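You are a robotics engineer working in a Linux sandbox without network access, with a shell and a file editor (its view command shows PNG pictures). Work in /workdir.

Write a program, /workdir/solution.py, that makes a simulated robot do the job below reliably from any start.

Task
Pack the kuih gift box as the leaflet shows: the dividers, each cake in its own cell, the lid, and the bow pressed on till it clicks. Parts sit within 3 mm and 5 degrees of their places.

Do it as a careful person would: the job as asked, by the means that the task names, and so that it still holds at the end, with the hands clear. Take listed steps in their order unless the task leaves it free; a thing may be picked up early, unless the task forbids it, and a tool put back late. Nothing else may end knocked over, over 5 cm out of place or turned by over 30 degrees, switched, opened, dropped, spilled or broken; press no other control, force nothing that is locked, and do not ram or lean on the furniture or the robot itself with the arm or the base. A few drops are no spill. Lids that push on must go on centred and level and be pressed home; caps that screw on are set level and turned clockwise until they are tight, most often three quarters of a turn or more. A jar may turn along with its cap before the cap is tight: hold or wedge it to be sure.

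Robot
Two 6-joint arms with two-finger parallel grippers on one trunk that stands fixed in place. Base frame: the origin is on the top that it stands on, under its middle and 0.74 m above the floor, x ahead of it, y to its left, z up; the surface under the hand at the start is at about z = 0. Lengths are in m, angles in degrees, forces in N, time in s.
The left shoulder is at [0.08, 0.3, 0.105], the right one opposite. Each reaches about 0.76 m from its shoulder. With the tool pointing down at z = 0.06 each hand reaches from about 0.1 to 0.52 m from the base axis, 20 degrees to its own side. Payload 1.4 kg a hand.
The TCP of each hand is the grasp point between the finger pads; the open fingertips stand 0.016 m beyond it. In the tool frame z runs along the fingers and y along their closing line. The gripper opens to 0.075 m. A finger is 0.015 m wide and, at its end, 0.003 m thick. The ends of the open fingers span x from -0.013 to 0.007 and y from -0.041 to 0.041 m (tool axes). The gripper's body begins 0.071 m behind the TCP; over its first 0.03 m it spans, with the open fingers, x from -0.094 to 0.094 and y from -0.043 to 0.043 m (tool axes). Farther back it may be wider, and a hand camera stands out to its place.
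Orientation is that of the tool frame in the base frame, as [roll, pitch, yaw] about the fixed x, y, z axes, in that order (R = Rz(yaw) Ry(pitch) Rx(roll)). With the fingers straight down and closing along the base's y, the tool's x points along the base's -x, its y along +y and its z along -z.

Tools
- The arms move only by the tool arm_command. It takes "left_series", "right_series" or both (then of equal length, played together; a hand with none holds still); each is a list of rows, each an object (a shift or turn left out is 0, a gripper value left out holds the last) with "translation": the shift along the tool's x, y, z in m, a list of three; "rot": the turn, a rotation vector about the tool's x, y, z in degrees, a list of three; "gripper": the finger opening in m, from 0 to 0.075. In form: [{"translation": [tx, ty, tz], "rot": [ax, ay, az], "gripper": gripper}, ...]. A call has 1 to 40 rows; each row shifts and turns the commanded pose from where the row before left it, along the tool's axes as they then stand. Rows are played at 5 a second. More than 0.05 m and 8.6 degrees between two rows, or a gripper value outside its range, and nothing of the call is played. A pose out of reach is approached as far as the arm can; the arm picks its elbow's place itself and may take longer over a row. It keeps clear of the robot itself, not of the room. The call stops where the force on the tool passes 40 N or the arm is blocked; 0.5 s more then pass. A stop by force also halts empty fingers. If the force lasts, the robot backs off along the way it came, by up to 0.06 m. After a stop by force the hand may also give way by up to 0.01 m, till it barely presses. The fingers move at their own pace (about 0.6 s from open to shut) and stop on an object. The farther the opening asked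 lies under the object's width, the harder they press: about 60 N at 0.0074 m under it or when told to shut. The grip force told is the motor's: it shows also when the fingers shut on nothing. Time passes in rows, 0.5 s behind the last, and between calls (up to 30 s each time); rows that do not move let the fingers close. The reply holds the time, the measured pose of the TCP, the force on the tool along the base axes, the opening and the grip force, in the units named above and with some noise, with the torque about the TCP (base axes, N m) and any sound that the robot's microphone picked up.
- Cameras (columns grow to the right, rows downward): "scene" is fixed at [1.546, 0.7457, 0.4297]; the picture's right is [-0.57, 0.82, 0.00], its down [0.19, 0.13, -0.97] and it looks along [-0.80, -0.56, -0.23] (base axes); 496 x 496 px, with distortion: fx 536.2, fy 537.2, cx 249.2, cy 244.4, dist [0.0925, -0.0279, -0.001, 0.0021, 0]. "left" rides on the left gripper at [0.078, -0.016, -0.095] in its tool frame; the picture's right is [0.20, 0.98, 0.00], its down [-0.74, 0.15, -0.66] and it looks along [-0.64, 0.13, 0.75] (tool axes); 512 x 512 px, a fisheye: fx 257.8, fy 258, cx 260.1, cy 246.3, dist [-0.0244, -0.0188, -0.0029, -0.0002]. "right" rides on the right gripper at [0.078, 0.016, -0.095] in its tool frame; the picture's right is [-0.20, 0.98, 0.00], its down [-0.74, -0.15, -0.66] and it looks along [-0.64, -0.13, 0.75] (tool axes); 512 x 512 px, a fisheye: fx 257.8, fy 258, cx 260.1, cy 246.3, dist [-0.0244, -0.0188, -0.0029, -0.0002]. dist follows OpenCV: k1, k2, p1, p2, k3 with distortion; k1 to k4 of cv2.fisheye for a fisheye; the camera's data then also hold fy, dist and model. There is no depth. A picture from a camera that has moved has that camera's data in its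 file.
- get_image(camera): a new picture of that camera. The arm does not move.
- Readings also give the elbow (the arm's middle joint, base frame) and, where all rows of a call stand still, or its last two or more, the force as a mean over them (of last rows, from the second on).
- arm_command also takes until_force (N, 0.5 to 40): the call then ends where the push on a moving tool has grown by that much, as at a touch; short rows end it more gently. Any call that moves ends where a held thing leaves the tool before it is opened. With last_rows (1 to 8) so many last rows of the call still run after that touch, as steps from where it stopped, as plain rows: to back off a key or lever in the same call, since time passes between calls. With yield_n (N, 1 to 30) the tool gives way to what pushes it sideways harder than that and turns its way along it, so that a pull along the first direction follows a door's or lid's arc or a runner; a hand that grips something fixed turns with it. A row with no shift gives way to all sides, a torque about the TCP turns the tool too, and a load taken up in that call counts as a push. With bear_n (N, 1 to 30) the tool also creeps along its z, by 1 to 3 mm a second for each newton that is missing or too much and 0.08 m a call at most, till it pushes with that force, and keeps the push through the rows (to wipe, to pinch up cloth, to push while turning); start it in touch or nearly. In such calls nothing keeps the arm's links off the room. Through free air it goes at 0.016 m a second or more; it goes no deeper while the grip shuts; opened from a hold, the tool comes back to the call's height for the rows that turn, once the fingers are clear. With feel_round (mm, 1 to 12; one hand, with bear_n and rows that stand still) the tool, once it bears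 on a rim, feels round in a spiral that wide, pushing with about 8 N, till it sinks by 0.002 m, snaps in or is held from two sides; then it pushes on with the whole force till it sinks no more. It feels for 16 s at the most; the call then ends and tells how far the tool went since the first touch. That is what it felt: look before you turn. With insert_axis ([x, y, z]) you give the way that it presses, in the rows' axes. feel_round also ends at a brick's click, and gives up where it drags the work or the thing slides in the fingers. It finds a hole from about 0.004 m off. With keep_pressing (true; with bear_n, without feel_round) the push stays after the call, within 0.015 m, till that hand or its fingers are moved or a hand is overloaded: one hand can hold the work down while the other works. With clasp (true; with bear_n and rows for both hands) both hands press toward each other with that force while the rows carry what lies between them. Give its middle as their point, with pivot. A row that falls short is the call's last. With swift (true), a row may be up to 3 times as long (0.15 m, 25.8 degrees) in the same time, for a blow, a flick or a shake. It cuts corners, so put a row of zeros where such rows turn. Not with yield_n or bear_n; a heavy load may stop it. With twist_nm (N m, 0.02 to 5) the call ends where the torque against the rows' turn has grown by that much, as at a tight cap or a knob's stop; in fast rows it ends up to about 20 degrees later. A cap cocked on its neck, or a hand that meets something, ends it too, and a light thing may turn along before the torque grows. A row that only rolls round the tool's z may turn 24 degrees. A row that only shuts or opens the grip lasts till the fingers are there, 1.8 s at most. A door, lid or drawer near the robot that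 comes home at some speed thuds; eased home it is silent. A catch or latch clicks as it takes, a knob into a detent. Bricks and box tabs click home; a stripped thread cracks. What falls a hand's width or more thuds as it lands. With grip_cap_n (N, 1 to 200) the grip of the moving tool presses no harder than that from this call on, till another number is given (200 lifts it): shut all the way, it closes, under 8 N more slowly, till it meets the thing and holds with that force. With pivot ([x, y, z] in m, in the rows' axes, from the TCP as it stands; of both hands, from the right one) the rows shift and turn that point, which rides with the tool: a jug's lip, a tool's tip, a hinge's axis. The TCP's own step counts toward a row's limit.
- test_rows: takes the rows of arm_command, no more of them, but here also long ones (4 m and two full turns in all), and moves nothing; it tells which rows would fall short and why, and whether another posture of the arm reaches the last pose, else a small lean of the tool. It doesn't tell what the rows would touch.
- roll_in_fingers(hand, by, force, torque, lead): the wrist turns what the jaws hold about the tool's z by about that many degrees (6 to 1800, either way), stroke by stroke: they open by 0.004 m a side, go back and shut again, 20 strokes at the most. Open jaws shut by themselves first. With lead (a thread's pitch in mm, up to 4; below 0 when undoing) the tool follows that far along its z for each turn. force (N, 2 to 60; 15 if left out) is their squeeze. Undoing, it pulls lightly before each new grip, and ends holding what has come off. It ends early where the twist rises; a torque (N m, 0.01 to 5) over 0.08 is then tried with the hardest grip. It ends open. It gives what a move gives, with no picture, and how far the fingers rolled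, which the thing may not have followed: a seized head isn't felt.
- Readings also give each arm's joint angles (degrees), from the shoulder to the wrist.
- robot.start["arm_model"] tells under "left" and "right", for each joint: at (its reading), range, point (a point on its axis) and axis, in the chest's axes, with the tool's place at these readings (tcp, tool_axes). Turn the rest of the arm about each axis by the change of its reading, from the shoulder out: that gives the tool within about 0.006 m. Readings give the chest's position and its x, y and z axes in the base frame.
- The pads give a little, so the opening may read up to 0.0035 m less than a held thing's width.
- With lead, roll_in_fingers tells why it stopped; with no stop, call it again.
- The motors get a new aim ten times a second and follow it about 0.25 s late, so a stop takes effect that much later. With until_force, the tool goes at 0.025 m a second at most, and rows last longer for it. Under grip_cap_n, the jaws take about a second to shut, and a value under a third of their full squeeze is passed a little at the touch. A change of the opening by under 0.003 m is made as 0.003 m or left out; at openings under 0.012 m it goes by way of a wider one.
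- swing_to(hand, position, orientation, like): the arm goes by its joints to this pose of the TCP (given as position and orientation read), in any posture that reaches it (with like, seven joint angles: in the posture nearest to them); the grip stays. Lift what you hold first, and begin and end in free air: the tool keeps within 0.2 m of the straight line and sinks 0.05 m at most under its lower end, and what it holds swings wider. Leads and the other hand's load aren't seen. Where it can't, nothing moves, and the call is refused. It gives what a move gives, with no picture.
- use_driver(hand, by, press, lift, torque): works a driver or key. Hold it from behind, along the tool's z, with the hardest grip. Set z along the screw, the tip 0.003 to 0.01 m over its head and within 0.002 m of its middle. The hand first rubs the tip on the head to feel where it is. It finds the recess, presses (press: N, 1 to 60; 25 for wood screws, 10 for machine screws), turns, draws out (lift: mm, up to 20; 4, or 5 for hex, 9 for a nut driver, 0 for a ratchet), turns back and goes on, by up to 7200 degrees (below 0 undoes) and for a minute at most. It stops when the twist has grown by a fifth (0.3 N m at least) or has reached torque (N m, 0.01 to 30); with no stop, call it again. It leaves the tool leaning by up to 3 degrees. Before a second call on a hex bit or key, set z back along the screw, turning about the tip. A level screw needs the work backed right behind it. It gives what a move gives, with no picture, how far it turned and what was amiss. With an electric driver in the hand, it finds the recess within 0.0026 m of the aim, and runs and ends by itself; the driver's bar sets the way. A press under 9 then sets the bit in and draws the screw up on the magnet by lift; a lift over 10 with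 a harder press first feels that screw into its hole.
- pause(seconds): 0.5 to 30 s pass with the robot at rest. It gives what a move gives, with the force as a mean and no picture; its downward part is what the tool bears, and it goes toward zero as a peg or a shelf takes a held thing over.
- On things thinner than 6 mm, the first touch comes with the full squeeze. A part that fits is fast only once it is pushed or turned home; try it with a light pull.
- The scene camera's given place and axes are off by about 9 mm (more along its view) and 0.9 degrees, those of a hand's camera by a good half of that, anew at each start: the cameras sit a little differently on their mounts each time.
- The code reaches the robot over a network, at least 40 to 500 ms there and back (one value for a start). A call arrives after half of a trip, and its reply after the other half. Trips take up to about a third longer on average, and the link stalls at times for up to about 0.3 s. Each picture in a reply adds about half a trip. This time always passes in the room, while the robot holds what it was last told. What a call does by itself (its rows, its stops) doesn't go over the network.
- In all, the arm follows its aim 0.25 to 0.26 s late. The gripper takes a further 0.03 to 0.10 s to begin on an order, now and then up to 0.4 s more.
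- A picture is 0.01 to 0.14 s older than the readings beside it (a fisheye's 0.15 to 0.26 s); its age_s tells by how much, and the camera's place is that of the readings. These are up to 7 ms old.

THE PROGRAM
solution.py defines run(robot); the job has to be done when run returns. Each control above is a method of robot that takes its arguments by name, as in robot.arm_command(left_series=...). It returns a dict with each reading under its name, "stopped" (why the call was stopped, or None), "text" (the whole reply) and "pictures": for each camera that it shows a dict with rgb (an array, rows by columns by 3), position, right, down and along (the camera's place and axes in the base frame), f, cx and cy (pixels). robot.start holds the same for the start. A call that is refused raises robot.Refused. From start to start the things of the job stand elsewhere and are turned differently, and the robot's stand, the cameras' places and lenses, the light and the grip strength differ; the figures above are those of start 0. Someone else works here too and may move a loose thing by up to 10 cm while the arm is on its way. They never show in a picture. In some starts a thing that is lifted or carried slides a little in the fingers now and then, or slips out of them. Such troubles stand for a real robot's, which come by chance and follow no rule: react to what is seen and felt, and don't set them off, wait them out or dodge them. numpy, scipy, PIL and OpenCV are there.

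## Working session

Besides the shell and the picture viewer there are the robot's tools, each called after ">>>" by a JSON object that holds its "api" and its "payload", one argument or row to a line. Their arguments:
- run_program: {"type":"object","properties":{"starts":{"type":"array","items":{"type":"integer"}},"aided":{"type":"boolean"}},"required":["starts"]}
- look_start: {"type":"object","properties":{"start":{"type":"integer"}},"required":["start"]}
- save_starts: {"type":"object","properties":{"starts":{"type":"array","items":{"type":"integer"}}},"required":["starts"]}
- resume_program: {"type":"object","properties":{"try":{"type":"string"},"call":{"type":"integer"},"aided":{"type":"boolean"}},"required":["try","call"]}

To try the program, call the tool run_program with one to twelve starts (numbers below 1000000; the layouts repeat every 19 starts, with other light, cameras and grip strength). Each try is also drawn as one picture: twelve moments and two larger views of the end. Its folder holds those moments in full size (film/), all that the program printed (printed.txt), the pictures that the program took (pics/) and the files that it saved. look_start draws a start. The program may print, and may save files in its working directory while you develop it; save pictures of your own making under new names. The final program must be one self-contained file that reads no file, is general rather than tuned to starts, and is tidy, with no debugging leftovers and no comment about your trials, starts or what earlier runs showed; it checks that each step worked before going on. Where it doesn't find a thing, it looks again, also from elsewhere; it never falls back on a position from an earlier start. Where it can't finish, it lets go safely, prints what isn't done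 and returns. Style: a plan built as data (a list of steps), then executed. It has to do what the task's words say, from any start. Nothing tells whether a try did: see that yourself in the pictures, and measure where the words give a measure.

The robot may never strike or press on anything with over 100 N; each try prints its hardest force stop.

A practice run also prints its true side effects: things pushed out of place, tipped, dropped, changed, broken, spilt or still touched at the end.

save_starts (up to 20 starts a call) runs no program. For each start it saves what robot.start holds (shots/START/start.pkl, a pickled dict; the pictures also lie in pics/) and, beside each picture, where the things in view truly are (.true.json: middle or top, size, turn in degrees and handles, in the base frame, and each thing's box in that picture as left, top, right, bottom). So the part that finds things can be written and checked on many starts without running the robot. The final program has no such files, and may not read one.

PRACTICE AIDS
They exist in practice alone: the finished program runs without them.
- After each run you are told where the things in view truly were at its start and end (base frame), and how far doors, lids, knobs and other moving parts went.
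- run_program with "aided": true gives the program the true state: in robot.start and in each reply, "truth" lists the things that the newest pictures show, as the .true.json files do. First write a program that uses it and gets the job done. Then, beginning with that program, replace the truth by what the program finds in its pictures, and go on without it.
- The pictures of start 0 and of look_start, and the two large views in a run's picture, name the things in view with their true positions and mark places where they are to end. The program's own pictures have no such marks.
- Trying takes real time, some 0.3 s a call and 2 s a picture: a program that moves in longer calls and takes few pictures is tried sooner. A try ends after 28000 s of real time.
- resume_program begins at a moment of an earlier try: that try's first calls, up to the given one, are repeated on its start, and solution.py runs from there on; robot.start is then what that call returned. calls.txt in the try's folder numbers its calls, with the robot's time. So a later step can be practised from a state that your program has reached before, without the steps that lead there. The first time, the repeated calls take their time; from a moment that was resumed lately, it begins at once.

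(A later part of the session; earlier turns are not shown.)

```bash
cd /workdir/dev; cat src/g_world.py; cat src/e_eye.py
```

```text
# ---------------------------------------------------------------- the table

STOCK = ['box', 'tray', 'rack', 'leaflet', 'lid', 'bow', 'red cake'] + 2 * [
    'yellow divider', 'white divider', 'pink cake', 'yellow cake', 'blue cake', 'green cake']
CELL = 6 * MM
GRID = np.stack(np.meshgrid(np.arange(-.05, 1.05, CELL), np.arange(-.75, .75, CELL), indexing='ij'), -1)
ROUGH = spread(15, 15, .5, .1, .1, 12)          # how well a thing's pose is known when it is first spotted
ASKEW = spread(3, 3, 3, 3, 3, 3)
IN_SLOTS = spread(.4, 1.5, 3, 1, 2, 1)
IN_RACK = spread(2, .5, .3, .5, .1, .3)
SNUG = spread(.3, .3, .3, .1, .1, .3)
# A fit can slip by the width of the lid's gilt stripe, so it is tried from each of these offsets as well.
STRIPE_STARTS = [spread(x, y, 0, 0, 0, 0) for x in (0, -3.5, 3.5) for y in (0, -3.5, 3.5)]
TILTS = np.repeat([0, 1], 3)
PICTURE_AGE = .3        # a picture shows the past: the arm has to be at rest for so long before it (s)


class World:
    """Both arms, and everything on the table as far as it is known."""

    def __init__(self, robot):
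        self.robot, self.belief = robot, Belief()
        self.arms = [Arm(robot, self.belief, side) for side in ('left', 'right')]
        self.things = [Thing(self.belief, kind) for kind in STOCK]
        self.box, self.tray, self.rack, self.leaflet, self.lid, self.bow = self.things[:6]
        self.probe = Node(self.belief, None, np.eye(4), ROUGH)
        self.bare = np.zeros(GRID.shape[:2], bool)
        self.looks = 0

    def forget(self):
        self.belief.forget()
        self.bare[:] = False
        for arm in self.arms:
            arm.merits.clear()

    def found(self, *but):
        return [thing for thing in self.things if thing.found and thing not in but]

    def contents(self, *holders):
        return [thing for thing in self.found() if thing.parent in holders]

    def other(self, arm):
        return self.arms[arm is self.arms[0]]

    def look(self, arm, *wanted):
        """Takes a picture with this hand, follows the things that are known and seeks those that are not.

        Tells whether the wanted things were all seen in it.
        """
        time.sleep(PICTURE_AGE)
        arm.take(self.robot.get_image(camera=arm.side)['pictures'][arm.side], arm.held is None)
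        self.looks += 1
        self.mask_robot(arm)
        if arm.held:
            arm.held.squeeze(arm.opening)
        eye = arm.camera.pose[:3, 3]
        things = [thing for thing in self.things if not self.covered(thing)]
        for thing in sorted(things, key=lambda t: (t is not self.box, -t.shape.radius / norm(t.pose[:3, 3] - eye))):
            if thing.found:
                self.track(arm, thing, thing in wanted)
        for holder in (self.box, self.rack):
            if sum(part.seen == self.looks for part in self.contents(holder)) > 2:
                holder.missed, holder.seen, holder.merit = False, self.looks, 1.
        for thing in things:
            if not thing.found:
                self.seek(arm, thing, .64)
            elif (thing.missed or thing in wanted and thing.merit < .8) and thing.parent is None:
                self.seek(arm, thing, max(.8 if thing.seen == self.looks else .72, thing.merit + .06))
        self.chart(arm)
        return all(thing.seen == self.looks for thing in wanted)

    def mask_robot(self, arm):
        view, seen_from, other = arm.view, inv(arm.camera.pose), self.other(arm)
        view.cover(TRUNK, seen_from)
        for *centre, radius in carry(seen_from, other.balls(other.q)):
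            size = np.arcsin(min((radius + .012) / norm(centre), 1)) * view.focus[0] * 1.15
            cv2.circle(view.clear, view.project(np.array(centre)).round().astype(int).tolist(), int(size), 0, -1)

    def judge(self, arm, node, shape, others, slack, start=None):
        """Matches a shape near a node's pose, and rates the match by its edges and its tints."""
        match = arm.match(node, shape, others, slack, start)
        pose = inv(arm.camera.pose) @ node.pose @ twist(match.offset)
        match.area, match.agrees = arm.view.agreement(shape, pose, arm.scene(others))
        edges, enough = max(match.share, match.crisp - .1), 35 if node is arm.held else 60
        match.fit = match.share + match.crisp + match.agrees
        match.merit = min((edges + min(match.agrees, .9)) / 2, edges + .17) * (match.length > enough)
        return match

    def blur(self, thing):
        return BLUR * dict(tray=8, leaflet=8, rack=4).get(thing.kind, 1)

    def covered(self, thing):
        return self.lid.parent is self.box and self.box in (thing, thing.parent) and thing not in (self.lid, self.bow)

    def holder(self, thing):
        return next((arm for arm in self.arms if arm.held is thing), None)

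    def slack(self, thing):
        """How far a thing may have moved unnoticed, by where it is."""
        if self.holder(thing):
            return thing.play()
        return dict(divider=IN_SLOTS, bow=ASKEW).get(thing.family, NUDGE) if thing.parent is self.box else NUDGE

    def track(self, arm, thing, wanted):
        """Refines a thing's pose if the picture shows it, and marks it as missed if it should but does not."""
        slack = self.slack(thing)
        match = self.judge(arm, thing, thing.shape, self.found(thing), slack / 3)
        for start in STRIPE_STARTS if wanted and thing is self.lid else ():
            rival = self.judge(arm, thing, thing.shape, self.found(thing), slack / 3, start + match.offset * TILTS)
            if rival.fit > match.fit + .05 and rival.length > .8 * match.length:
                match = rival
        believed = best = thing.local
        for sunk in (0, .009, .018) if self.holder(thing) else (0,):
            if wanted and (not sunk or match.merit < .65):
                thing.local = believed @ shift(z=-sunk)
                whole = self.appearance(thing)[0] if self.contents(thing) else thing.shape
                wide = self.judge(arm, thing, whole, self.found(thing, *self.contents(thing)), 2.5 * slack)
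                better = wide.merit > match.merit + .1 or wide.fit > match.fit + .2 and thing.family != 'cake'
                if better and wide.merit > .72 and wide.length > .6 * match.length:
                    match, best = wide, thing.local
                    self.belief.loosen(thing, 2.5 * slack)
        thing.local = best
        thing.merit = match.merit
        if match.length > 90:
            arm.merits.append(match.merit)
        if match.merit > .62 or match.share > .45 + 30 / (match.length + 1):
            arm.accept(thing, match, self.blur(thing), slack)
            thing.missed, thing.seen = False, self.looks
        elif match.area > 400 and match.length > 90 and match.merit < .45 or match.area > 150 and match.agrees < .25:
            thing.missed = thing is not self.leaflet and (wanted or arm.held is not self.lid)

    def unexplained(self, arm, thing, others):
        """The pixels that show neither the robot nor a known thing that could be taken for this one."""
        view, clear = arm.view, arm.view.clear
        view.clear = clear.copy()
        holders = [self.box, self.lid] + [self.tray] * (thing.family == 'cake')
        for known in others:
            if not known.missed and known not in holders:
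                view.cover(known.shape, inv(arm.camera.pose) @ known.pose, 2)
        free, view.clear = view.clear, clear
        return free

    def places(self, step):
        places = GRID[::step, ::step].reshape(-1, 2)
        if self.leaflet.found:
            places = places[(places - self.leaflet.pose[:2, 3]) @ self.leaflet.pose[:2, 0] > -.25]
        return places

    def appearance(self, thing):
        """The shape and the look by which a thing is sought, with all that it holds."""
        load = [(part.kind, part.local) for part in self.contents(thing) if part not in (self.lid, self.bow)]
        look = LOOKS[thing.kind]
        if thing is self.rack:
            load = load if thing.found else SLOTS
            look = LOOKS['full rack'] if len(load) > 2 else look
        elif load:
            look = laden_box_look(load)
        return SHAPES[thing.kind].laden([(TOPS.get(kind, SHAPES[kind]), pose) for kind, pose in load]), look

    def seek(self, arm, thing, least):
        """Looks for a thing anywhere in the picture, and takes the best match with more than the least merit."""
        kind = thing.kind
        if 'divider' in kind and not self.rack.found or 'cake' in kind and not self.tray.found:
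            return
        others = [other for other in self.found(thing) if other.parent is not thing]
        (shape, look), best = self.appearance(thing), None
        places = self.places(3 if thing is self.leaflet else 2 if thing in (self.box, self.tray) else 1)
        for pose, score in arm.view.spot(look, arm.camera.pose, self.unexplained(arm, thing, others), places, 4):
            if norm(pose[:3, 3] - arm.camera.pose[:3, 3]) > .8 or thing is self.leaflet and score < .68:
                continue
            for turn in [0] if look[0] or kind in ('bow', 'red cake') else [0, 30, 60]:
                guess = pose @ flat(0, 0, turn * DEG, self.level(kind, pose))
                self.probe.put(None, guess, ROUGH)
                match = self.judge(arm, self.probe, shape, others, SNUG)
                fit = guess @ twist(match.offset)
                if match.merit > least and not self.crowded(thing, fit, others):
                    least, best = match.merit, (guess, match)
            if least > .88:
                break
        if best:
            known, yaw = thing.found, yaw_of(thing.pose)
            thing.put(None, best[0], ROUGH)
            arm.accept(thing, best[1], self.blur(thing))
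            if known:
                thing.relabel(np.round((yaw - yaw_of(thing.pose)) / thing.period) * thing.period)
            thing.found, thing.missed, thing.seen, thing.merit = True, False, self.looks, least
            if thing is self.rack and not known:
                self.fill_rack()

    def crowded(self, thing, pose, others):
        """Whether a thing could not stand at a pose, for its twin is there or the tray's rim."""
        if thing.family == 'cake' and 90 * MM < abs((inv(self.tray.pose) @ pose)[:2, 3]).max() < 124 * MM:
            return True
        return any(twin.kind == thing.kind and norm((twin.pose - pose)[:3, 3]) < .015 for twin in others)

    def fill_rack(self):
        for kind, slot in SLOTS:
            divider = next(thing for thing in self.things if thing.kind == kind and not thing.found)
            divider.put(self.rack, self.rack.pose @ slot, IN_RACK)
            divider.found = True

    def level(self, kind, pose):
        """The height of what a thing of this kind stands on at this place."""
        levels = [(self.lid, LID_SEAT + LID_TOP)] * (kind == 'bow' and self.covered(self.box))
        for holder, height in levels + [(self.tray, 4 * MM), (self.box, LID_SEAT if kind == 'lid' else FLOOR)]:
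            over = (abs((inv(holder.pose) @ pose)[:2, 3]) < holder.shape.high[0]).all()
            if over and holder.found and holder.kind != kind:
                return height
        return 0.

    def chart(self, arm):
        """Notes the spots of the table that this picture shows to be bare."""
        if any(thing.seen == self.looks for thing in self.things):
            points = apply(inv(arm.camera.pose), np.insert(GRID, 2, 0, -1))
            bare = cv2.erode(arm.view.tints['table'] * arm.view.clear, np.ones((5, 5)))
            self.bare |= (arm.view.sample(bare, arm.view.project(points)) > .8) & (norm(points) < .7)

    @staticmethod
    def cells(points):
        """Where points lie on the grid, as pixels."""
        return ((points[..., :2] - GRID[0, 0]) / CELL)[..., ::-1]

    def floor_plan(self, *but, balls=()):
        """For each spot of the grid, how far it is from the table's edge, the things on it and these balls."""
        def fill(image, points):
            return cv2.fillConvexPoly(image, cv2.convexHull(self.cells(points).round().astype(np.int32)), 1)

        standing = [apply(thing.pose, thing.bulk.corners[0]) for thing in self.found() if thing.parent is None]
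        spanned, taken = np.zeros((2, *self.bare.shape), np.uint8)
        self.bare |= cv2.dilate(fill(spanned, np.concatenate(standing)), np.ones((9, 9))) > 0
        for thing in self.found(*but):
            for corners in thing.bulk.corners * (thing.parent not in but):
                fill(taken, apply(thing.pose, corners))
        for ball in balls:
            if ball[2] - ball[3] < RIM + 8 * MM:
                cv2.circle(taken, self.cells(ball).round().astype(int).tolist(), round(ball[3] / CELL), 1, -1)
        table = cv2.morphologyEx(self.bare.astype(np.uint8), cv2.MORPH_CLOSE, np.ones((15, 15)))
        taken[TRUNK.gap(np.eye(4), np.insert(GRID, [2, 2], .02, -1)[..., None, :]) < 0] = 1
        return cv2.distanceTransform(table * (1 - taken), cv2.DIST_L2, 5) * CELL
IN_PADS = spread(3, .4, 3, .5, 3, .5)           # how far a held thing may slide unnoticed, in the tool's axes

CAKE_IN_PADS = spread(.6, .4, .6, .5, 1, .5)


class Thing(Node):
    """A thing on the table. Its pose counts once it is found; it is missed while it is not seen where it was."""

    def __init__(self, belief, kind):
        super().__init__(belief, None, np.eye(4), np.zeros(6))
        self.kind, self.shape, self.bulk = kind, SHAPES[kind], BULKS[kind]
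        self.found, self.missed, self.seen, self.merit = False, False, -2, 0.
        self.family, self.taken_at, self.taken_from, self.home = kind.split()[-1], None, None, None
        self.period = PERIODS.get(kind, 90) * DEG

    def put(self, parent, pose, sigma):
        super().put(parent, pose, sigma)
        self.shape = (TOPS if isinstance(parent, Thing) and self.kind in TOPS else SHAPES)[self.kind]

    def forget(self):
        super().forget()
        self.found = self.missed = False

    def play(self):
        """The ways in which a held thing may slide in the pads, in its own axes.

        A cake hangs straight under the pads and does little but sink; the lid may also spin.
        """
        cake = self.family == 'cake'
        own = spread(.3, .3, 3 if cake else .3, .1, .1, 3 * (self.kind == 'lid'))
        return np.c_[adjoint(inv(self.local)) * (CAKE_IN_PADS if cake else IN_PADS), np.diag(own)]

    def squeeze(self, opening):
        """A cake or the bow gives way between the pads."""
        if self.family in ('cake', 'bow'):
            shape = SHAPES[self.kind]
            self.shape = shape.squeezed(self.local[1, :3], np.clip(opening / 2 / shape.high[1], .5, 1))


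GROUND = Shape([('table', brick((-1500, 1500), (-1500, 1500), (-10, 0)))])
WOBBLE = spread(.6, .6, .6, .15, .15, .15)      # what the arm's model leaves unexplained in a new posture
BLUR = spread(.25, .25, .25, .12, .12, .12)     # what a match gets wrong however clear the picture is
NUDGE = spread(3, 3, .3, .1, .1, 3)             # how far a resting thing may have been pushed unnoticed


class Eye:
    """One hand's tool and camera as nodes of the filter."""

    def __init__(self, belief, side, start):
        self.belief, self.side = belief, side
        self.chain = Chain(start['arm_model'][side], np.round(start['chest position'], 3))
        picture = start['pictures'][side]
        axes = np.array([picture['right'], picture['down'], picture['along']]).T
        read = self.told(start)
        self.flange = Flange(belief, self.chain, self.chain.joints(read))
        self.tool = Node(belief, self.flange, np.eye(4), WOBBLE)
        mount = inv(read) @ frame(picture['position'], Rotation.from_matrix(axes).as_matrix())
        self.camera = Node(belief, self.tool, mount, spread(3.5, 3.5, 3.5, .5, .5, .5))
        self.opening, self.balance, self.view, self.merits = start[side + '_width'], PALETTE[0], None, []

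    def told(self, reply):
        turn = Rotation.from_euler('xyz', reply[self.side + '_orientation'], degrees=True)
        return frame(reply[self.side + '_position'], turn.as_matrix())

    def moved(self, q):
        """Takes in new motor angles: the gears' play changes sides and the unexplained error fades."""
        flange, change = self.flange, q - self.flange.q
        flange.q, flange.lash = q, np.clip(flange.lash - change[0], -flange.LASH, flange.LASH)
        keep = np.exp(-norm(change) / .6)
        self.tool.local = twist(keep * untwist(self.tool.local))
        self.belief.loosen(self.tool, WOBBLE * np.sqrt(1 - keep ** 2), keep)

    def take(self, picture, empty):
        """Makes a picture the current view; empty fingers in it tell how the camera sits."""
        self.view = View(picture, self.camera.pose, self.balance)
        self.balance, hand = self.view.balance, hand_shape(round(self.opening / MM * 2) / 2)
        if empty:
            match = self.match(self.tool, hand, [], spread(.3, .3, .3, .1, .1, .1))
            if match.share > .5:
                self.accept(self.tool, match, spread(.5, .3, .5, .5, .5, .5))
        self.view.cover(hand, inv(self.camera.local))

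    def relation(self, node):
        """How a node's pose as the camera sees it depends on the filter's state."""
        return adjoint(inv(node.pose)) @ (node.jacobian() - self.camera.jacobian())

    def scene(self, things):
        seen_from = inv(self.camera.pose)
        return [(GROUND, seen_from)] + [(thing.shape, seen_from @ thing.pose) for thing in things]

    def match(self, node, shape, others, slack, start=None):
        J = self.relation(node)
        doubt = J @ self.belief.cover @ J.T + covariance(slack)
        return Match(self.view, shape, inv(self.camera.pose) @ node.pose, doubt, self.scene(others), start)

    def accept(self, node, match, blur=BLUR, slack=None):
        """Feeds a match to the filter. One that disagrees with it is put down to the thing having moved."""
        J, soften = self.relation(node), np.linalg.inv(np.eye(6) + match.weight * blur ** 2)
        weight, pull = soften @ match.weight, soften @ match.pull
        doubt = J @ self.belief.cover @ J.T
        scaled = np.linalg.solve(np.eye(6) + weight @ doubt, pull)
        rest = match.offset - doubt @ scaled
        match.surprise = scaled @ doubt @ scaled + rest @ weight @ rest
        if slack is not None and match.surprise > 20:
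            self.belief.loosen(node, slack)
        self.belief.fuse(J, weight, pull)
```

```bash
cd /workdir/dev; cat src/i_ways.py
```

```text
# ---------------------------------------------------------------- choosing grips

def pinch(x, low, tilt):
    """The tool in a thing's axes, its pads at x and its lowest point at low (mm), tilted by so many degrees."""
    rise = (9 if tilt > 0 else 1) * np.sin(tilt * DEG) + 8 * np.cos(tilt * DEG)
    return shift(x * MM, 0, (low + rise) * MM) @ leaning(tilt) @ shift(2 * MM, 0, -6 * MM)


def fingertip(tilt):
    """The tool, tilted by so many degrees, with its shut fingertips at the origin."""
    return leaning(tilt) @ shift(-np.minimum(3 + np.asarray(tilt) / 3, 6.5) * MM, 0, -14.5 * MM)


def side_tip(tilt, roll):
    """The tool, tilted, splayed and rolled onto either side, with its lower fingertip at the origin."""
    return leaning(tilt) @ about(2, roll * np.pi / 2) @ shift(-3 * MM, roll * (SPLAY / 2 + 2.7 * MM), -14 * MM)


def dipped(grasp, height, along, dip):
    """A divider in this grip on its way into its place: raised, moved ahead, and its far end dipped (degrees)."""
    ahead = -np.sign(grasp[..., 0, 0])
    far_end = shift(ahead * LENGTH / 2)
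    return shift(ahead * along, 0, height - FLOOR) @ far_end @ about(1, ahead * dip * DEG) @ inv(far_end)


@contextlib.contextmanager
def supposing(places):
    """Lets things stand elsewhere, each on what it stands on now, for the length of a thought."""
    known = {thing: thing.local for thing in places}
    try:
        for thing in places:
            thing.local = places[thing]
        yield
    finally:
        for thing in places:
            thing.local = known[thing]


def shares(parts):
    """Weights for these parts by which each family counts the same."""
    families = [part.family for part in parts]
    return np.array([1 / families.count(family) / len(set(families)) for family in families])


class Hold:
    """The ways to grip a kind of thing: variants (tool pose, cost), each in all turns of the thing's symmetry.

    The fingers open by spare beyond its width, and never shut farther on a soft thing than it gives (mm).
    """

    def __init__(self, turns, variants, width, spare, force, give=None):
        poses, costs = zip(*variants)
        self.turns = about(2, np.arange(turns) * 2 * np.pi / turns)[:, None]
        self.grasps = self.turns @ np.array(poses)
        self.costs, self.width, self.spare, self.force = np.array(costs), width * MM, spare * MM, force
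        self.shut = (width - give) * MM if give else 0


def upright(low, tilts, cost=0):
    return [(pinch(0, low, tilt), cost + ((tilt - 12) / 30) ** 2) for tilt in tilts]


CAKE_TILTS = (-8, 2, 12, 20, 28, 35, 42)
DIVIDER = Hold(2, [(pinch(x, 12.5, tilt), (tilt / 50) ** 4 + max(-x - 50 + tilt / 3, 0) ** 2 / 1500)
                   for x in (-77, -70, -62, -54, -46, -8) for tilt in (0, 10, 20, 28, 35, 41, 46, 50, 53, 55)]
               + [(pinch(12, 12.5, tilt), .5 + abs(tilt) / 40) for tilt in (-20, -10, 0, 10)]
               + [(pinch(-83, 12.5, tilt), (tilt / 50) ** 4 + .5) for tilt in (46, 50, 53, 56, 59)], 3, 14, 200)
HOLDS = {
    'yellow divider': DIVIDER,
    'white divider': DIVIDER,
    **{tint + ' cake': Hold(4, upright(6, CAKE_TILTS) + upright(13, CAKE_TILTS, 1.5), 32, 18.4, 1, 7.7)
       for tint in ('pink', 'yellow', 'blue', 'green')},
    'red cake': Hold(24, upright(4.5, CAKE_TILTS), 34, 18.7, 1, 8),
    'lid': Hold(4, [(about(2, turn * DEG) @ pose, cost) for turn in range(0, 90, 15)
                    for pose, cost in upright(21.5, (0, 10, 18, 25, 32, 38, 44))], 15.6, 22, 200),
    'bow': Hold(24, upright(13, CAKE_TILTS), 45, 17, 4, 13.5),
    'box': Hold(4, [(shift(0, 91.5 * MM) @ about(2, turn) @ pinch(x, 23, tilt), (tilt / 45) ** 2 + abs(x) / 150)
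                    for turn in (0, np.pi) for x in (-59, 0, 59) for tilt in (0, 12, 24, 36, 46)], 3, 18, 30),
}
RUN_UP = 7.3 * MM       # gentle fingers shut 3 mm at a time: from this far off their third step takes a soft thing
PICK_LIFTS = ((0, 0), (.012, .003), (.028, .028))       # up and back along the tool: at the thing, above it, hovering
PUT_LIFTS = ((0, 0), (.05, 0))
DRAW = 55 * MM                                          # how far a divider may be drawn out and still stand in its slot
DIP = 4.5
SPLAY = 50 * MM
LID_BEARINGS = square(78, 16, 3)                        # where a fingertip may bear on the lid to slide it (mm)
FOOTPRINTS = dict(box=(92, 92), lid=(96, 96), rack=(89, 60))      # half their sides (mm)


def footing(plan, thing, poses):
    """The least room round a flat thing at each pose."""
    points = np.array(brick(*np.linspace(-1, 1, 13) * np.c_[list(FOOTPRINTS[thing.kind])], [0]))
    return View.sample(plan, World.cells(apply(poses, points * MM))).min(-1)


class Slides:
    """The poses to which a flat thing can be slid over a floor plan, and how long the way to each is."""

    def __init__(self, thing, plan, turns=0):
        nodes = np.moveaxis(np.mgrid[-35:36, -35:36, -turns:turns + 1], 0, -1)
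        self.nodes, self.start, self.pitch = nodes.reshape(-1, 3), thing.pose, np.array([.012, .012, 7.5 * DEG])
        home, room = len(self.nodes) // 2, np.full(len(self.nodes), -1.)
        poses = self.poses(self.nodes)
        roomy = View.sample(plan, World.cells(poses[:, :3, 3])) > min(FOOTPRINTS[thing.kind]) * MM - .015
        roomy[home] = True
        room[roomy] = footing(plan, thing, poses[roomy])
        free = np.flatnonzero(room >= min(room[home] - MM, 5 * MM))
        a, b = free[cKDTree(self.nodes[free]).query_pairs(1.8, output_type='ndarray').T]
        tight = 5 * np.exp(-(room[a] + room[b]) / .015) + 120 * np.exp(-(room[a] + room[b]) / .006)
        weights = norm((self.nodes[a] - self.nodes[b]) * self.pitch * [1, 1, .15]) * (1 + tight)
        self.lengths, self.before = dijkstra(csr_matrix((weights, (a, b)), room.shape * 2), False, home, True)
        self.goals = np.flatnonzero(np.isfinite(self.lengths))

    def poses(self, nodes):
        x, y, turn = (nodes * self.pitch).T
        return shift(x, y) @ self.start @ about(2, turn)

    def path(self, goal):
        """The poses on the way to a goal, smoothed."""
        way = [goal]
        while self.before[way[0]] >= 0:
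            way.insert(0, self.before[way[0]])
        nodes = self.nodes[np.pad(way, 2, 'edge')]
        return self.poses((nodes[:-2] + nodes[1:-1] + nodes[2:]) / 3)


@dataclass
class Way:
    """One way to put a part in: the arm, the thing, the tool in the thing's axes and the thing's place in the box."""
    cost: float
    arm: Arm
    thing: Thing
    grasp: np.ndarray
    place: np.ndarray


@dataclass
class Haul:
    """One way to slide a thing: the fingers' opening, its poses and the tool's, and where things stand after it."""
    arm: Arm
    thing: Thing
    opening: float
    path: np.ndarray
    poses: np.ndarray
    after: dict

    @property
    def grasp(self):
        return inv(self.path[0]) @ self.poses[0]

    def sweep(self):
        """Balls that fill the room that it takes."""
        hand = self.arm.balls(self.arm.joints_for(np.r_[self.poses, raised(self.poses, *PICK_LIFTS[-1])]), self.opening)
        return np.concatenate([*hand, *carry(self.path, self.thing.bulk.balls)])


class Planner(Mover):
    """Weighs the grips by reach and by room."""

    def __init__(self, robot):
        super().__init__(robot)
        self.packed, self.clicked, self.setbacks = {}, False, 0

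    def gape(self, thing):
        """How far the fingers open to take a thing; in a cell there is less room."""
        hold = HOLDS[thing.kind]
        in_box = thing.family == 'cake' and self.level(thing.kind, thing.pose) == FLOOR
        return hold.width + (RUN_UP if in_box else hold.spare)

    def efforts(self, arm, poses, lifts, opening=None, but=()):
        """The cost of having the tool at each pose and above it; room counts if an opening is given."""
        q = arm.joints_for(np.array([raised(poses, *lift) for lift in lifts]))
        cost = arm.strain(q).max(0)
        able = np.isfinite(cost)
        if opening is not None and able.any():
            room = self.room(arm, q[:, able], opening, but, alone=True).min(0)
            cost[able] += np.where(room > MM, 3 * MM / np.maximum(room, MM), np.inf)
        return cost

    def grasps(self, thing):
        """The tool's possible poses in a thing's axes, by turn and variant; a held thing has but one variant."""
        hold = HOLDS[thing.kind]
        return hold.turns @ inv(thing.local) if self.holder(thing) else hold.grasps

    def picks(self, arm, thing, but=()):
        hold = HOLDS[thing.kind]
        if self.holder(thing):
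            return np.where((np.arange(len(hold.turns))[:, None] == 0) & (arm.held is thing), 0, np.inf)
        under = [self.rack] * ('divider' in thing.kind) + [self.tray] * ('cake' in thing.kind)
        poses = thing.pose @ hold.grasps
        return hold.costs + self.efforts(arm, poses, PICK_LIFTS, self.gape(thing), (thing, *under, *but))

    def puts(self, arm, part, boxes, but=None):
        places, grasps = (boxes @ part.place)[..., None, None, :, :], self.grasps(self.spares(part)[0])
        opening = but and HOLDS[part.kind].width + 5 * MM
        if part.family != 'divider':
            return self.efforts(arm, places @ grasps, PUT_LIFTS, opening, but)
        elbow = arm.joints_for(places @ dipped(grasps, .032, .002, DIP) @ grasps)[..., 2] / DEG
        stretch = np.where(elbow > 8, 4 * np.exp((8 - elbow) / 6), np.inf)
        return self.efforts(arm, raised(places @ grasps, .008), PUT_LIFTS, opening, but) + stretch

    def spares(self, part):
        """The things that may serve as a part: the one that was taken for it, or else those not yet packed."""
        if part in self.packed:
            return [self.packed[part]]
        return [thing for thing in self.found(*self.packed.values()) if thing.kind == part.kind]

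    def way(self, part, things=None):
        """The best way to put a part in with the box where it stands, or None."""
        best, grasps = None, self.grasps(self.spares(part)[0])
        for arm, thing in itertools.product(self.arms, things or self.spares(part)):
            picks = self.picks(arm, thing)
            if np.isfinite(picks).any():
                puts = self.puts(arm, part, self.box.pose, (thing,))
                costs = picks.min(0) + puts.min(0) + .3 * norm(arm.pose[:3, 3] - thing.pose[:3, 3])
                k = (costs + self.dice.random(len(costs)) * max(self.setbacks - 1, 0)).argmin()
                if costs[k] < (best.cost if best else np.inf):
                    grasp = grasps[picks[:, k].argmin(), k]
                    best = Way(costs[k], arm, thing, grasp, part.place @ grasps[puts[:, k].argmin(), k] @ inv(grasp))
        return best

    def drag(self, thing, path, *but):
        """The best haul that leads a thing along a path in a grip, or None; things in but are no obstacle."""
        grasps, gape, choices = HOLDS[thing.kind].grasps.reshape(-1, 4, 4), self.gape(thing), []
        for arm in (arm for arm in self.arms if arm.held is None):
            cost = self.picks(arm, thing, but).ravel() + arm.strain(arm.joints_for(path[:, None] @ grasps)).max(0)
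            choices += [(cost[k], arm, path @ grasps[k]) for k in np.argsort(cost)[:8] if np.isfinite(cost[k])]
        for _, arm, poses in sorted(choices, key=lambda choice: choice[0]):
            q = arm.joints_for(np.r_[poses, [raised(poses[-1], *PICK_LIFTS[-1])]])
            riding = thing, thing.parent, *self.contents(thing, thing.parent or thing)
            room = self.room(arm, q, gape, (*riding, *but), alone=True)
            if np.isfinite(arm.strain(q)).all() and room.min() > (6 * MM if thing is self.box else MM):
                return Haul(arm, thing, gape, path, poses, {thing: path[-1]})

    def beyond(self, points, reach):
        """How far past a reach each point lies from the arm that is nearer to it."""
        return np.maximum(np.min([norm((points - arm.chain.base)[..., :2]) for arm in self.arms], 0) - reach, 0)

    def too_far(self, dividers):
        """How much nearer a divider at each pose has to come for an easy grip; told by where the wrist would be."""
        return self.beyond(apply(dividers, [(-.205, 0, 0), (.205, 0, 0)]), .472).min(-1)

    def swing(self, but):
        """The rack's pose that has its dividers best in reach; it stays so near its place that it may be left there."""
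        rack, plan = self.rack, self.floor_plan(self.rack, *but)
        aside, turn = np.array(brick(np.linspace(-.03, .03, 7), np.linspace(-22, 22, 9) * DEG, [0])).T[:2]
        poses = np.r_[[rack.pose], (rack.pose if rack.home is None else rack.home) @ flat(0, aside, turn)]
        worst = self.too_far(poses[:, None] @ np.array([divider.local for divider in self.contents(rack)])).max(-1)
        fuss = np.array([apart(rack.pose, pose) @ [.1, .02] for pose in poses]) + .01 * (np.arange(len(poses)) > 0)
        rooms = footing(plan, rack, poses)
        costs = np.maximum(worst - DRAW + .015, 0) + fuss
        return poses[np.where(rooms >= min(rooms[0], 4 * MM), costs, np.inf).argmin()]

    def drawn_out(self, divider, rack):
        """Where a divider is best drawn to along its slot, with the rack at this pose."""
        start = rack @ divider.local
        lack = self.too_far(start)
        ends = start @ shift(np.array([-1, 1]) * min(lack + .01, DRAW) - divider.local[0, 3])
        end = ends[self.too_far(ends).argmin()]
        return start if lack < .02 or self.too_far(end) > lack - .012 else end

    def tugs(self, *but):
        """The hauls that bring far dividers within reach along their slots; the first also swings the rack."""
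        rack, hauls, after, marks = self.rack, [], {}, np.linspace(0, 1, 6)
        goal = self.swing(but) if self.contents(rack) else None
        for divider in sorted(self.contents(rack), key=lambda divider: self.too_far(divider.pose)):
            with supposing(after):
                end = self.drawn_out(divider, goal)
                swung = between(rack.pose, goal, marks) @ divider.local
                path = np.r_[swung, between(swung[-1], end, marks[1:])]
                haul = apart(divider.pose, end) @ [1, .1] > .01 and self.drag(divider, path, *but)
            if haul:
                haul.after = {rack: goal, divider: inv(goal) @ end}
                hauls, after = hauls + [haul], after | haul.after
        return hauls

    def touches(self, but):
        """For each arm: the tool poses with a fingertip on the lid, their costs and their sides of its middle."""
        spots, touches = apply(self.lid.pose, np.array(LID_BEARINGS) * MM), []
        tilts, yaws = np.arange(30, 73, 6), np.arange(-30, 31, 10)[:, None, None]
        for arm, roll in itertools.product(self.arms, (-1, 1)):
            headings = np.arctan2(*(spots - arm.chain.base).T[1::-1]) + yaws * DEG
            poses = (frame(spots) @ about(2, headings) @ side_tip(tilts, roll)[:, None]).reshape(-1, 4, 4)
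            costs = self.efforts(arm, raised(poses, 6 * MM), PICK_LIFTS, SPLAY, but) + poses[:, 2, 2] / 3
            sides, able = np.resize(unit((spots - self.lid.pose[:3, 3])[:, :2]), (len(poses), 2)), costs < 1.8
            touches += [(arm, poses[able], costs[able], sides[able])] * int(able.any())
        return touches

    def rub(self, touches, path, *but):
        """The best haul that draws the lid along a path, trailing behind a fingertip; or None."""
        moves, but, least, best = path @ inv(path[0]), (self.lid, *but), 3.5, None
        for arm, starts, efforts, sides in touches:
            askew = 4 * (1 - sides @ unit(moves[-1, :2, 3]))
            some = np.argsort(efforts + askew + self.efforts(arm, moves[-1] @ starts, PICK_LIFTS))[:40]
            poses = moves[:, None] @ starts[some]
            efforts = np.maximum(efforts[some], self.efforts(arm, poses[-1], PICK_LIFTS, SPLAY, but))
            efforts += askew[some] + self.efforts(arm, poses[::3], PICK_LIFTS[:1], SPLAY, but).max(0)
            if efforts.min() < least:
                least = efforts.min()
                best = Haul(arm, self.lid, SPLAY, path, poses[:, efforts.argmin()], {self.lid: path[-1]})
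        return best

    def lid_lack(self, poses):
        """How much nearer the lid has to come for an easy grip on its stud."""
        return self.beyond(poses[..., :3, 3], .6)

    def lid_haul(self, *but):
        """The best haul that brings the lid within reach or nearer to it, or None; things in but are no obstacle."""
        but = [*but, *self.contents(*but)]
        slides, touches = Slides(self.lid, self.floor_plan(self.lid, *but)), self.touches(but)
        goals = slides.poses(slides.nodes[slides.goals])
        costs = self.lid_lack(goals) + .1 * slides.lengths[slides.goals]
        for _ in range(40):
            k = costs.argmin()
            if costs[k] > self.lid_lack(self.lid.pose) - .01:
                return None
            haul = self.rub(touches, slides.path(slides.goals[k]), *but)
            if haul:
                return haul
            costs[norm((goals - goals[k])[:, :3, 3]) < .02] = np.inf

    def poke(self, point):
        """The best arm and tool pose to press on a point from above."""
        tilts, choices = np.arange(0, 50, 5), []
        for arm in self.arms:
            poses = frame(point) @ about(2, np.arctan2(*(point - arm.chain.base)[1::-1])) @ fingertip(tilts)
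            costs = self.efforts(arm, poses, ((-.01, 0), (.04, 0))) + tilts / 30 + norm(arm.pose[:3, 3] - point)
            choices.append((costs.min(), arm, poses[costs.argmin()]))
        return min(choices, key=lambda choice: choice[0])[1:]

    def ease(self, parts):
        """What these parts cost on average with the box where it stands; it weighs most that the first can go in."""
        costs = [[way.cost if way else 20 for way in (self.way(part, [thing]) for thing in self.spares(part))]
                 for part in parts]
        return shares(parts) @ [np.mean(each) for each in costs] + 40 * (min(costs[0]) >= 20)

    def guess_ease(self, parts, poses):
        """The same for the box at each of many poses, going by the reach alone."""
        total = np.zeros(len(poses))
        for part, share in zip(parts, shares(parts)):
            costs = np.full((len(self.spares(part)), len(poses)), 20.)
            for arm in self.arms:
                picks = np.array([self.picks(arm, thing, (self.box,)).min(0) for thing in self.spares(part)])
                if np.isfinite(picks).any():
                    costs = np.minimum(costs, (picks[:, None] + self.puts(arm, part, poses).min(1)).min(-1))
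            total += share * costs.mean(0)
        return total

    def stand(self, parts, hauls=()):
        """The haul to a better stand for the box, clear of other hauls, and the turn of its axes there; or None."""
        box, after = self.box, {thing: place for haul in hauls for thing, place in haul.after.items()}
        swept = np.concatenate([haul.sweep() for haul in hauls] + [[(0, 0, 9, 0)]])
        with supposing(after):
            now = self.ease(parts) if box.bulk.gap(box.pose, swept) > 5 * MM else np.inf
        if now < 2:
            return None
        slides = Slides(box, self.floor_plan(box), 12)
        column, row, turn = slides.nodes[slides.goals].T
        goals = slides.goals[((column + row) % 2 == 0) & (turn % 2 == 0)]
        goals = goals[footing(self.floor_plan(box, balls=swept), box, slides.poses(slides.nodes[goals])) > .011]
        labels = np.array([0] if self.contents(box) else [0, np.pi / 2])
        goals, labels = np.repeat(goals, len(labels)), np.tile(labels, len(goals))
        poses, fuss = slides.poses(slides.nodes[goals]) @ about(2, labels), .5 + slides.lengths[goals] * .7
        with supposing(after):
            rough = fuss + self.guess_ease(parts, poses)
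        best = None
        for tried in range(60):
            if not rough.min(initial=np.inf) < now - .1 or best and tried > 14:
                break
            k = rough.argmin()
            alike = (norm((poses - poses[k])[:, :3, 3]) < .03) & (abs(wrap(yaw_of(poses) - yaw_of(poses[k]))) < .3)
            rough[alike] = np.inf
            with supposing(after | {box: poses[k]}):
                cost = self.ease(parts) + fuss[k]
            drag = cost < now and self.drag(box, slides.path(goals[k]))
            if drag:
                now, best = cost, (drag, labels[k])
        return best
```

```bash
cd /workdir/dev; cat src/h_moves.py; cat src/f_arm.py
```

```text
# ---------------------------------------------------------------- getting about

def leaning(tilt):
    """The tool pointing down and ahead along x, tilted by so many degrees from upright."""
    return about(1, np.pi - np.asarray(tilt) * DEG)


def raised(poses, up, back=0.):
    return shift(z=up) @ poses @ shift(z=-back)


def stance(arm, heading, out, up, tilt):
    """The posture with the TCP at this heading (degrees), distance and height from the arm's base."""
    facing = frame(arm.chain.base) @ about(2, np.asarray(heading) * DEG)
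    return arm.chain.joints(facing @ shift(out, 0, up) @ leaning(tilt))


TUCKED = (.2, .32, 45)
# Where each hand looks from when things are sought: heading toward the other arm, distance, height, tilt.
LOOKOUTS = [(0, .22, .32, 45), (35, .28, .25, 22), (65, .27, .25, 22), (35, .3, .32, 50), (-10, .28, .25, 22)]
FAR_LOOKOUTS = [(heading, out, up, tilt) for out, up, tilt in ((.45, .2, 40), (.3, .17, 10), (.56, .16, 45))
                for heading in (20, 45, -5, 70, -30, 90)]
TRAVEL = np.array([.45, .35, .3, .2, .15, .1])      # roughly how far each joint carries the hand (m a radian)


class Mover(World):
    """Moves the arms so that they keep clear of everything."""

    def __init__(self, robot):
        super().__init__(robot)
        self.dice = np.random.default_rng(1)

    def room(self, arm, q, opening=None, but=(), load=None, alone=False):
        """The least gap between the arm in each posture, with its load, and anything else."""
        balls, other = arm.balls(q, opening), self.other(arm)
        hand, own = balls[..., :-9, :], balls[..., -9:-6, :]
        balls = np.delete(balls, -9, -2)
        if load is not None:
            balls = np.concatenate([carry(arm.flange.pose_at(q) @ load[1], load[0].bulk.balls), balls], -2)
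        theirs = other.balls(other.q)[np.r_[0, 1, -25:0]]
        gaps = [(balls[..., 2] - balls[..., 3]).min(-1), TRUNK.gap(np.eye(4), np.delete(balls, [-8, -7], -2))]
        for some, more, spare in [(hand, own, .01)] + [(balls[..., ::2, :], theirs, .05)] * (not alone):
            apart = norm(some[..., :, None, :3] - more[..., None, :, :3]) - some[..., 3:] - more[..., None, :, 3]
            gaps.append(apart.min((-1, -2)) - spare)
        for thing in self.found(arm.held, *but):
            gaps.append(thing.bulk.gap(thing.pose, balls) - .008 * (thing is self.leaflet))
        return np.min(gaps, 0)

    def route(self, arm, goal, margin=.014):
        """The shortest clear way to a posture over straight stretches of the joints, or None."""
        load = arm.held and (arm.held, arm.held.local)
        ends = np.array([arm.q, goal])
        tools, rooms = arm.flange.pose_at(ends), self.room(arm, ends, load=load)
        lifted = [arm.joints_for(raised(tools, up, back))
                  for up, back in ((.02, .02), (.04, 0), (.05, .05), (.1, .05), (.15, .15))]
        headings = np.sort(ends[:, 0]) / DEG + [-40, 40]
        drawn = stance(arm, *self.dice.uniform([headings[0], .2, .1, 10], [headings[1], .55, .35, 55], (40, 4)).T)
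        drawn[:, 4:] = self.dice.random((40, 1)) * ends[self.dice.integers(2, size=40), 4:]
        stops = np.concatenate([*lifted, stance(arm, ends[:, 0] / DEG, *TUCKED), drawn])
        stops = stops[np.isfinite(arm.strain(stops))]
        stops = np.r_[ends, stops[self.room(arm, stops, load=load) > margin]]
        lengths = norm((stops[:, None] - stops) * TRAVEL) + .03
        checked = set()
        while True:
            before = dijkstra(lengths, indices=1, return_predecessors=True)[1]
            if before[0] < 0:
                return None
            way = [0]
            while way[-1] != 1:
                way.append(before[way[-1]])
            for a, b in set(zip(way, way[1:])) - checked:
                q = np.linspace(stops[a], stops[b], int(lengths[a, b] / .012) + 2)
                away = norm(arm.flange.pose_at(q)[:, None, :3, 3] - tools[:, :3, 3])
                if (self.room(arm, q, load=load) < np.minimum((rooms - MM + .15 * away).min(1), margin)).any():
                    lengths[a, b] = lengths[b, a] = 0
                    break
                checked.add((a, b))
            else:
                return stops[way[1:]]

    def go(self, arm, goal, grip=None):
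        """Travels to a posture."""
        way = self.route(arm, goal)
        if way is None:
            raise Setback('no clear way')
        for q in way:
            if arm.follow([q], .025 if arm.held else .04, free=True, grip=grip):
                raise Setback('the arm was stopped on its way')

    def park(self, arm):
        """Tucks an arm in, turned away from the other one."""
        q = stance(arm, np.array([40, 25, 10, -5, -20, -35]) * np.sign(arm.chain.base[1]), *TUCKED)
        q = q[np.argmax(np.minimum(self.room(arm, q), .025))]
        if norm(q - arm.q) > .1:
            self.go(arm, q)

    def use(self, arm):
        """Gets the other arm out of this one's way."""
        self.park(self.other(arm))
        return arm

    def rise(self):
        """Lifts both hands from where they start, before anything is known of the table."""
        for arm in self.arms:
            arm.follow([stance(arm, arm.q[0] / DEG, *place) for place in ((.33, .2, 15), (.22, .32, 45))], .04)

    def scan(self, lookouts, done):
        """Looks from one lookout after the other until done says so."""
        for arm in self.arms:
            for k, (heading, *place) in enumerate(lookouts):
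                q = stance(arm, -heading * np.sign(arm.chain.base[1]), *place)
                if done():
                    return True
                if np.isfinite(arm.strain(q)) and self.room(arm, q, .075) > .02 and self.route(arm, q) is not None:
                    self.go(arm, q, grip=None if arm.held else (.075, .05, .03, .015)[k % 4])
                    self.look(arm)
            self.go(arm, stance(arm, 0, *TUCKED))
        return done()

    def vantages(self, arm, point):
        """Postures from which this hand's camera has the point in free view, the best first."""
        heading = np.arctan2(*(point - arm.chain.base)[1::-1])
        turn, tilt, far = self.dice.uniform([-40, 0, .2], [40, 55, .5], (300, 3)).T
        poses = (frame(point) @ about(2, heading + turn * DEG) @ leaning(tilt)
                 @ frame(far[:, None] * [.25, 0, -.97] - arm.camera.local[:3, 3]))
        q = arm.joints_for(poses)
        cost = arm.strain(q) + 8 * far + tilt / 60 + self.dice.random(300) * .5 + 3 * (arm.held is not None)
        best = np.argsort(cost)[:min(40, np.isfinite(cost).sum())]
        best = best[self.room(arm, q[best]) > .025]
        return [(cost[k], arm, q[k]) for k in best]

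    def inspect(self, thing):
        """Looks at a thing from close by, from elsewhere if need be, and at last all over the table."""
        for _ in range(3):
            choices = [choice for arm in self.arms for choice in self.vantages(arm, thing.pose[:3, 3])[:1]]
            if choices:
                _, arm, q = min(choices, key=lambda choice: choice[0])
                self.go(self.use(arm), q)
                if self.look(arm, thing):
                    return
        thing.missed = True
        if thing.parent is self.box:
            thing.put(None, thing.pose, ROUGH)
        if not any(self.scan(lookouts, lambda: not thing.missed) for lookouts in (LOOKOUTS, FAR_LOOKOUTS)):
            raise Setback(f'the {thing.kind} is nowhere to be seen')

    def survey(self):
        """Finds everything, and learns on the way how the arms and cameras truly stand.

        Where the pictures do not agree well with one another, it begins again from the better guess at the wrists.
        """
        for enough in (.81, .78, .74, .7):
            self.forget()
            self.scan(LOOKOUTS, lambda: False)
            if min(np.mean(arm.merits or [0]) for arm in self.arms) > enough:
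                break
        else:
            raise Setback('the pictures do not agree')
        if self.leaflet.found:
            self.scan(FAR_LOOKOUTS, lambda: all(thing.found for thing in self.things))
        missing = [thing.kind for thing in self.things if not thing.found]
        if missing:
            raise Setback('not found: ' + ', '.join(missing))
# ---------------------------------------------------------------- moving

class Setback(Exception):
    """A move or a check did not go as meant; the things in doubt are looked for and the step is tried afresh."""

    def __init__(self, what, *doubted):
        super().__init__(what)
        self.doubted = doubted


FRICTION = np.array([.14, .35, .13, .2, .22, .17]) * DEG     # how far each joint trails its command
STIFFNESS = 550                                              # of the arm in touch (N a metre)


class Arm(Eye):
    """One arm. Poses are true ones in the base frame, except aim: the commanded pose, as the robot reads it."""

    def __init__(self, robot, belief, side):
        super().__init__(belief, side, robot.start)
        self.robot, self.aim, self.lead = robot, self.told(robot.start), np.zeros(6)
        self.held, self.reply, self.clicks, self.shunned = None, robot.start, 0, []
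        self.camera_y = round(self.camera.local[1, 3] / MM)

    @property
    def q(self):
        return self.flange.q

    @property
    def pose(self):
        return self.tool.pose

    @property
    def force(self):
        return np.array(self.reply.get(self.side + '_mean force', self.reply[self.side + '_ft_force']))

    @property
    def squeeze(self):
        return self.reply[self.side + '_grip_force']

    def joints_for(self, poses):
        return self.flange.joints_for(poses)

    def strain(self, q):
        """How awkward each posture is: 0 at best, infinite where a joint is at its end or the reach runs out."""
        room = np.minimum(q - self.chain.low, self.chain.high - q) / DEG
        room[..., 2] = np.minimum(room[..., 2], (q[..., 2] / DEG - 10) / 2)
        dislike = sum(6 * np.exp(-(norm(q - shunned) / .25) ** 2) for shunned in self.shunned)
        return np.where(room.min(-1) > 1, (4 / (np.maximum(room, 1) + 3)).sum(-1) - .4 + dislike, np.inf)

    def balls(self, q, opening=None):
        """Balls that fill the hand and the arm's links in each posture."""
        opening = self.opening if opening is None else opening
        hand = carry(self.flange.pose_at(q), hand_balls(round(opening / MM), self.camera_y))
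        parts = np.array([0, .4, .7, 1, 1.2, 1.45, 1.7, 2, 2.5])
        links = np.maximum(1 - abs(parts[:, None] - np.arange(4)), 0) @ self.chain.links(q)
        radii = np.broadcast_to(np.array([50, 40, 40, 55, 65, 55, 45, 42, 42])[:, None] * MM, links.shape[:-1] + (1,))
        return np.concatenate([hand, np.concatenate([links, radii], -1)], -2)

    def send(self, poses, grip=None, **options):
        """Commands these poses, one a row; tells why the robot stopped short, if it did."""
        steps = untwist(inv(np.r_[[self.aim], poses[:-1]]) @ poses)
        rows = [dict(translation=step[:3].tolist(), rot=(step[3:] / DEG).tolist()) for step in steps]
        if grip is not None:
            rows[0]['gripper'] = float(np.clip(grip, 0, .075))
        for first in range(0, len(rows), 40):
            self.reply = self.robot.arm_command(**{self.side + '_series': rows[first:first + 40]}, **options)
            self.aim = poses[min(first + 40, len(rows)) - 1]
            self.moved(self.chain.joints(self.told(self.reply)))
            self.opening = self.reply[self.side + '_width']
            self.clicks += any(sound in str(self.reply.get('heard')) for sound in ('snap', 'click'))
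            balked = 'out of reach' in self.reply['text']
            if balked:
                self.shunned.append(self.chain.joints(poses[-1]))
            if self.reply['stopped'] or balked:
                self.aim, self.lead = self.told(self.reply), np.zeros(6)
                return self.reply['stopped'] or 'out of reach'

    def follow(self, path, stride, free=False, **options):
        """Moves through these postures by at most stride a row, leading each joint by its friction."""
        path = np.r_[[self.q], path]
        fine = np.concatenate([np.linspace(a, b, 12)[1:] for a, b in zip(path, path[1:])])
        start, leads = self.chain.joints(self.aim), [self.lead]
        for change in np.diff(fine, axis=0, prepend=path[:1]):
            leads.append(np.clip(leads[-1] + 3 * change, -FRICTION, FRICTION))
        fine = np.r_[[start], fine + leads[1:] + np.linspace(1, 0, len(fine))[:, None] * (start - self.q - self.lead)]
        poses = self.chain.tool(fine)
        steps = untwist(inv(poses[:-1]) @ poses[1:])
        way = np.r_[0, np.cumsum(np.maximum(norm(steps[:, :3]) / stride,
                                            norm(steps[:, 3:]) / min(stride * 5, 7.5 * DEG)) + 1e-9)]
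        marks = np.linspace(0, way[-1], int(way[-1]) + 2)[1:]
        if way[-1] > 2:
            marks = np.r_[marks[0] / 3, marks[:-1], marks[-1] - marks[0] / 3, marks[-1]]
        rows = np.stack([np.interp(marks, way, joint) for joint in fine.T], -1)
        rows = np.r_[rows, rows[-1:].repeat(2 * free, 0)]
        self.lead = leads[-1]
        stopped = self.send(self.chain.tool(rows), **options)
        if free and not stopped:
            self.aim = self.chain.tool(rows[-1] + .3 * (self.q + self.lead - rows[-1]))
        return stopped

    def line(self, *goals, stride=.01, loosely=False, **options):
        """Moves the tool straight to each of these poses in turn; loosely, only as nearly as the joints allow."""
        poses = [between(a, b, np.linspace(0, 1, 9)[1:]) for a, b in zip([self.pose, *goals], goals)]
        path = self.joints_for(np.concatenate(poses) @ inv(self.tool.local))
        if loosely:
            bent = path + np.maximum(7 * DEG - path[:, 2:3], 0) * [0, -.5, 1, -.5, 0, 0]
            path = np.clip(bent, self.chain.low + DEG, self.chain.high - DEG)
        elif path[-1, 2] < 2 * DEG or (path[3:] < self.chain.low).any() or (path[3:] > self.chain.high).any():
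            raise Setback('the way is out of reach')
        return self.follow(path, stride, **options)

    def miss(self, goal, lever=.04):
        """How far the tool is from a pose; height counts half, a turn as it shows at the end of the lever."""
        return np.hypot(norm((goal - self.pose)[:3, 3] * [1, 1, .5]), lever * apart(goal, self.pose)[1])

    def settle(self, goal, within=.8 * MM, lever=.04):
        """Brings the tool to rest closely at a pose in free air."""
        for _ in range(5):
            if self.miss(goal, lever) < within:
                return
            if self.line(goal, free=True) or (self.pose - goal)[2, 3] > 5 * MM and self.force[2] > 10:
                raise Setback('the hand met something')

    def press(self, force):
        """Leans straight down, harder and harder, till the tool bears this force or something clicks."""
        clicks = self.clicks
        for _ in range(16):
            depth = np.clip((force + 2 - self.force[2]) / STIFFNESS, 3 * MM, 8 * MM)
            stopped = self.send((shift(z=-depth) @ self.aim)[None].repeat(3, 0))
            if stopped or self.clicks > clicks or self.force[2] > force:
                break
        self.send(between(self.aim, shift(z=-2 * MM) @ self.told(self.reply), [.25, .5, .75, 1]))
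        return self.clicks > clicks

    def grip(self, opening, force=200):
        """Moves the fingers till they rest, pressing with no more than this force."""
        self.send(self.aim[None].repeat(2 if force > 8 else 5, 0), grip=opening, grip_cap_n=force)
        for _ in range(4):
            before = self.opening
            if abs(before - opening) < 1.6 * MM or self.squeeze > min(force, 40) * .7:
                break
            self.send(self.aim[None].repeat(2, 0))
            if abs(self.opening - before) < .4 * MM:
                break
```

```bash
cd /workdir/dev; python3 build.py; python3 build.py xf.py; cat build.py; cat xf.py; cat dr.sh; cat xdrop.py; ls /workdir/runs | tail -5
```

```text
import glob,sys
def source(upto='z'):
    return '\n\n'.join(open(f).read().rstrip('\n')+'\n' for f in sorted(glob.glob('/workdir/dev/src/*.py')) if f.split('/')[-1][0]<=upto)
def load(upto='z',name='sol'):
    open(f'/workdir/dev/{name}.py','w').write(source(upto))
if __name__=='__main__':
    load()
    if len(sys.argv)>1:open('/workdir/solution.py','w').write(source() if sys.argv[1]=='final' else open(sys.argv[1]).read())
import sys;sys.path.insert(0,'/workdir/dev')
from harness import *
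def job(W):
    try:steps(W,range(len(PLAN)));print('ALL DONE')
    except Setback as e:print('GAVE UP',e);ck(W,'fail')
    W.let_go()
def run(robot):main(robot,job)
#!/bin/bash
cd /workdir/dev; sed "s/RUN/$1/; s/K0/$2/g; s/SEED/$3/" xdrop.py > /tmp/xr.py; python3 build.py /tmp/xr.py; grep "CK $2 " ../runs/$1/log.txt
import sys;sys.path.insert(0,'/workdir/dev')
from harness import *
def job(W):
    rng=np.random.default_rng(SEED);R=W.robot;gone=[]
    for n,k in enumerate(range(K0,19)):
        part=PLAN[k].details[0]
        try:
            way=W.way(part)
            if way is None:continue
            arm,thing=way.arm,way.thing
            W.seize(arm,thing,way.grasp);W.packed[part]=thing;W.back_off(arm);W.confirm(arm,thing)
            goal=W.bearing(way,shift(z=.05))
            route=W.route(W.use(arm),arm.joints_for(goal))
            for q in route[:-1]:arm.follow([q],.025,free=True)
            def cmd(**kw):
                rows=kw[arm.side+'_series'];i=int(rng.uniform(.35,.9)*len(rows));rows[i]['gripper']=.04
                del R.arm_command;return R.arm_command(**kw)
            R.arm_command=cmd
            arm.follow([route[-1]],.025,free=True);arm.send(arm.aim[None].repeat(4,0));arm.held=None
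            W.lay_flat(thing,ROUGH);W.clear(arm);W.park(arm)
            tr=[t for t in R.get_image(camera=arm.side)['truth']+R.get_image(camera='scene')['truth'] if 'cake' in t['name'] and t['name'].split()[0]==thing.kind.split()[0]]
            tw=[o for o in W.found(thing)+gone if o.kind==thing.kind]
            t=max(tr,key=lambda t:min([norm((o.pose[:2,3]-t['centre'][:2])) for o in tw]+[9]))
            say('DROP',n,thing.kind,t['centre'],t['yaw'],t['tilt'],'box',(inv(W.box.pose)@np.r_[t['centre'],1])[:3]*1e3,'tray',(inv(W.tray.pose)@np.r_[t['centre'],1])[:2]*1e3)
            thing.put(None,flat(*t['centre'][:2],t['yaw']*DEG,t['centre'][2]-.014),ROUGH);thing.missed=True
            for j in range(2):
                _,a,q=min([c for a in W.arms for c in W.vantages(a,thing.pose[:3,3])[:1]],key=lambda c:c[0])
                W.go(W.use(a),q);time.sleep(.3);r=R.get_image(camera=a.side)
                ck(W,'d%d_%d'%(n,j));pickle.dump((a.side,W.things.index(thing),r,t),open('d%d_%d.pkl'%(n,j),'wb'))
            gone.append(thing);W.things.remove(thing)
        except Setback as e:
            say('skip',e)
            for a in W.arms:
                if a.held:a.grip(.045);a.held=None
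                W.clear(a)
import score;score.score=lambda t:''
def run(robot):main(robot,job,resume='RUN/ck_K0.pkl')
085_start125
085_start126
085_start127
086_start124
087_start122
```

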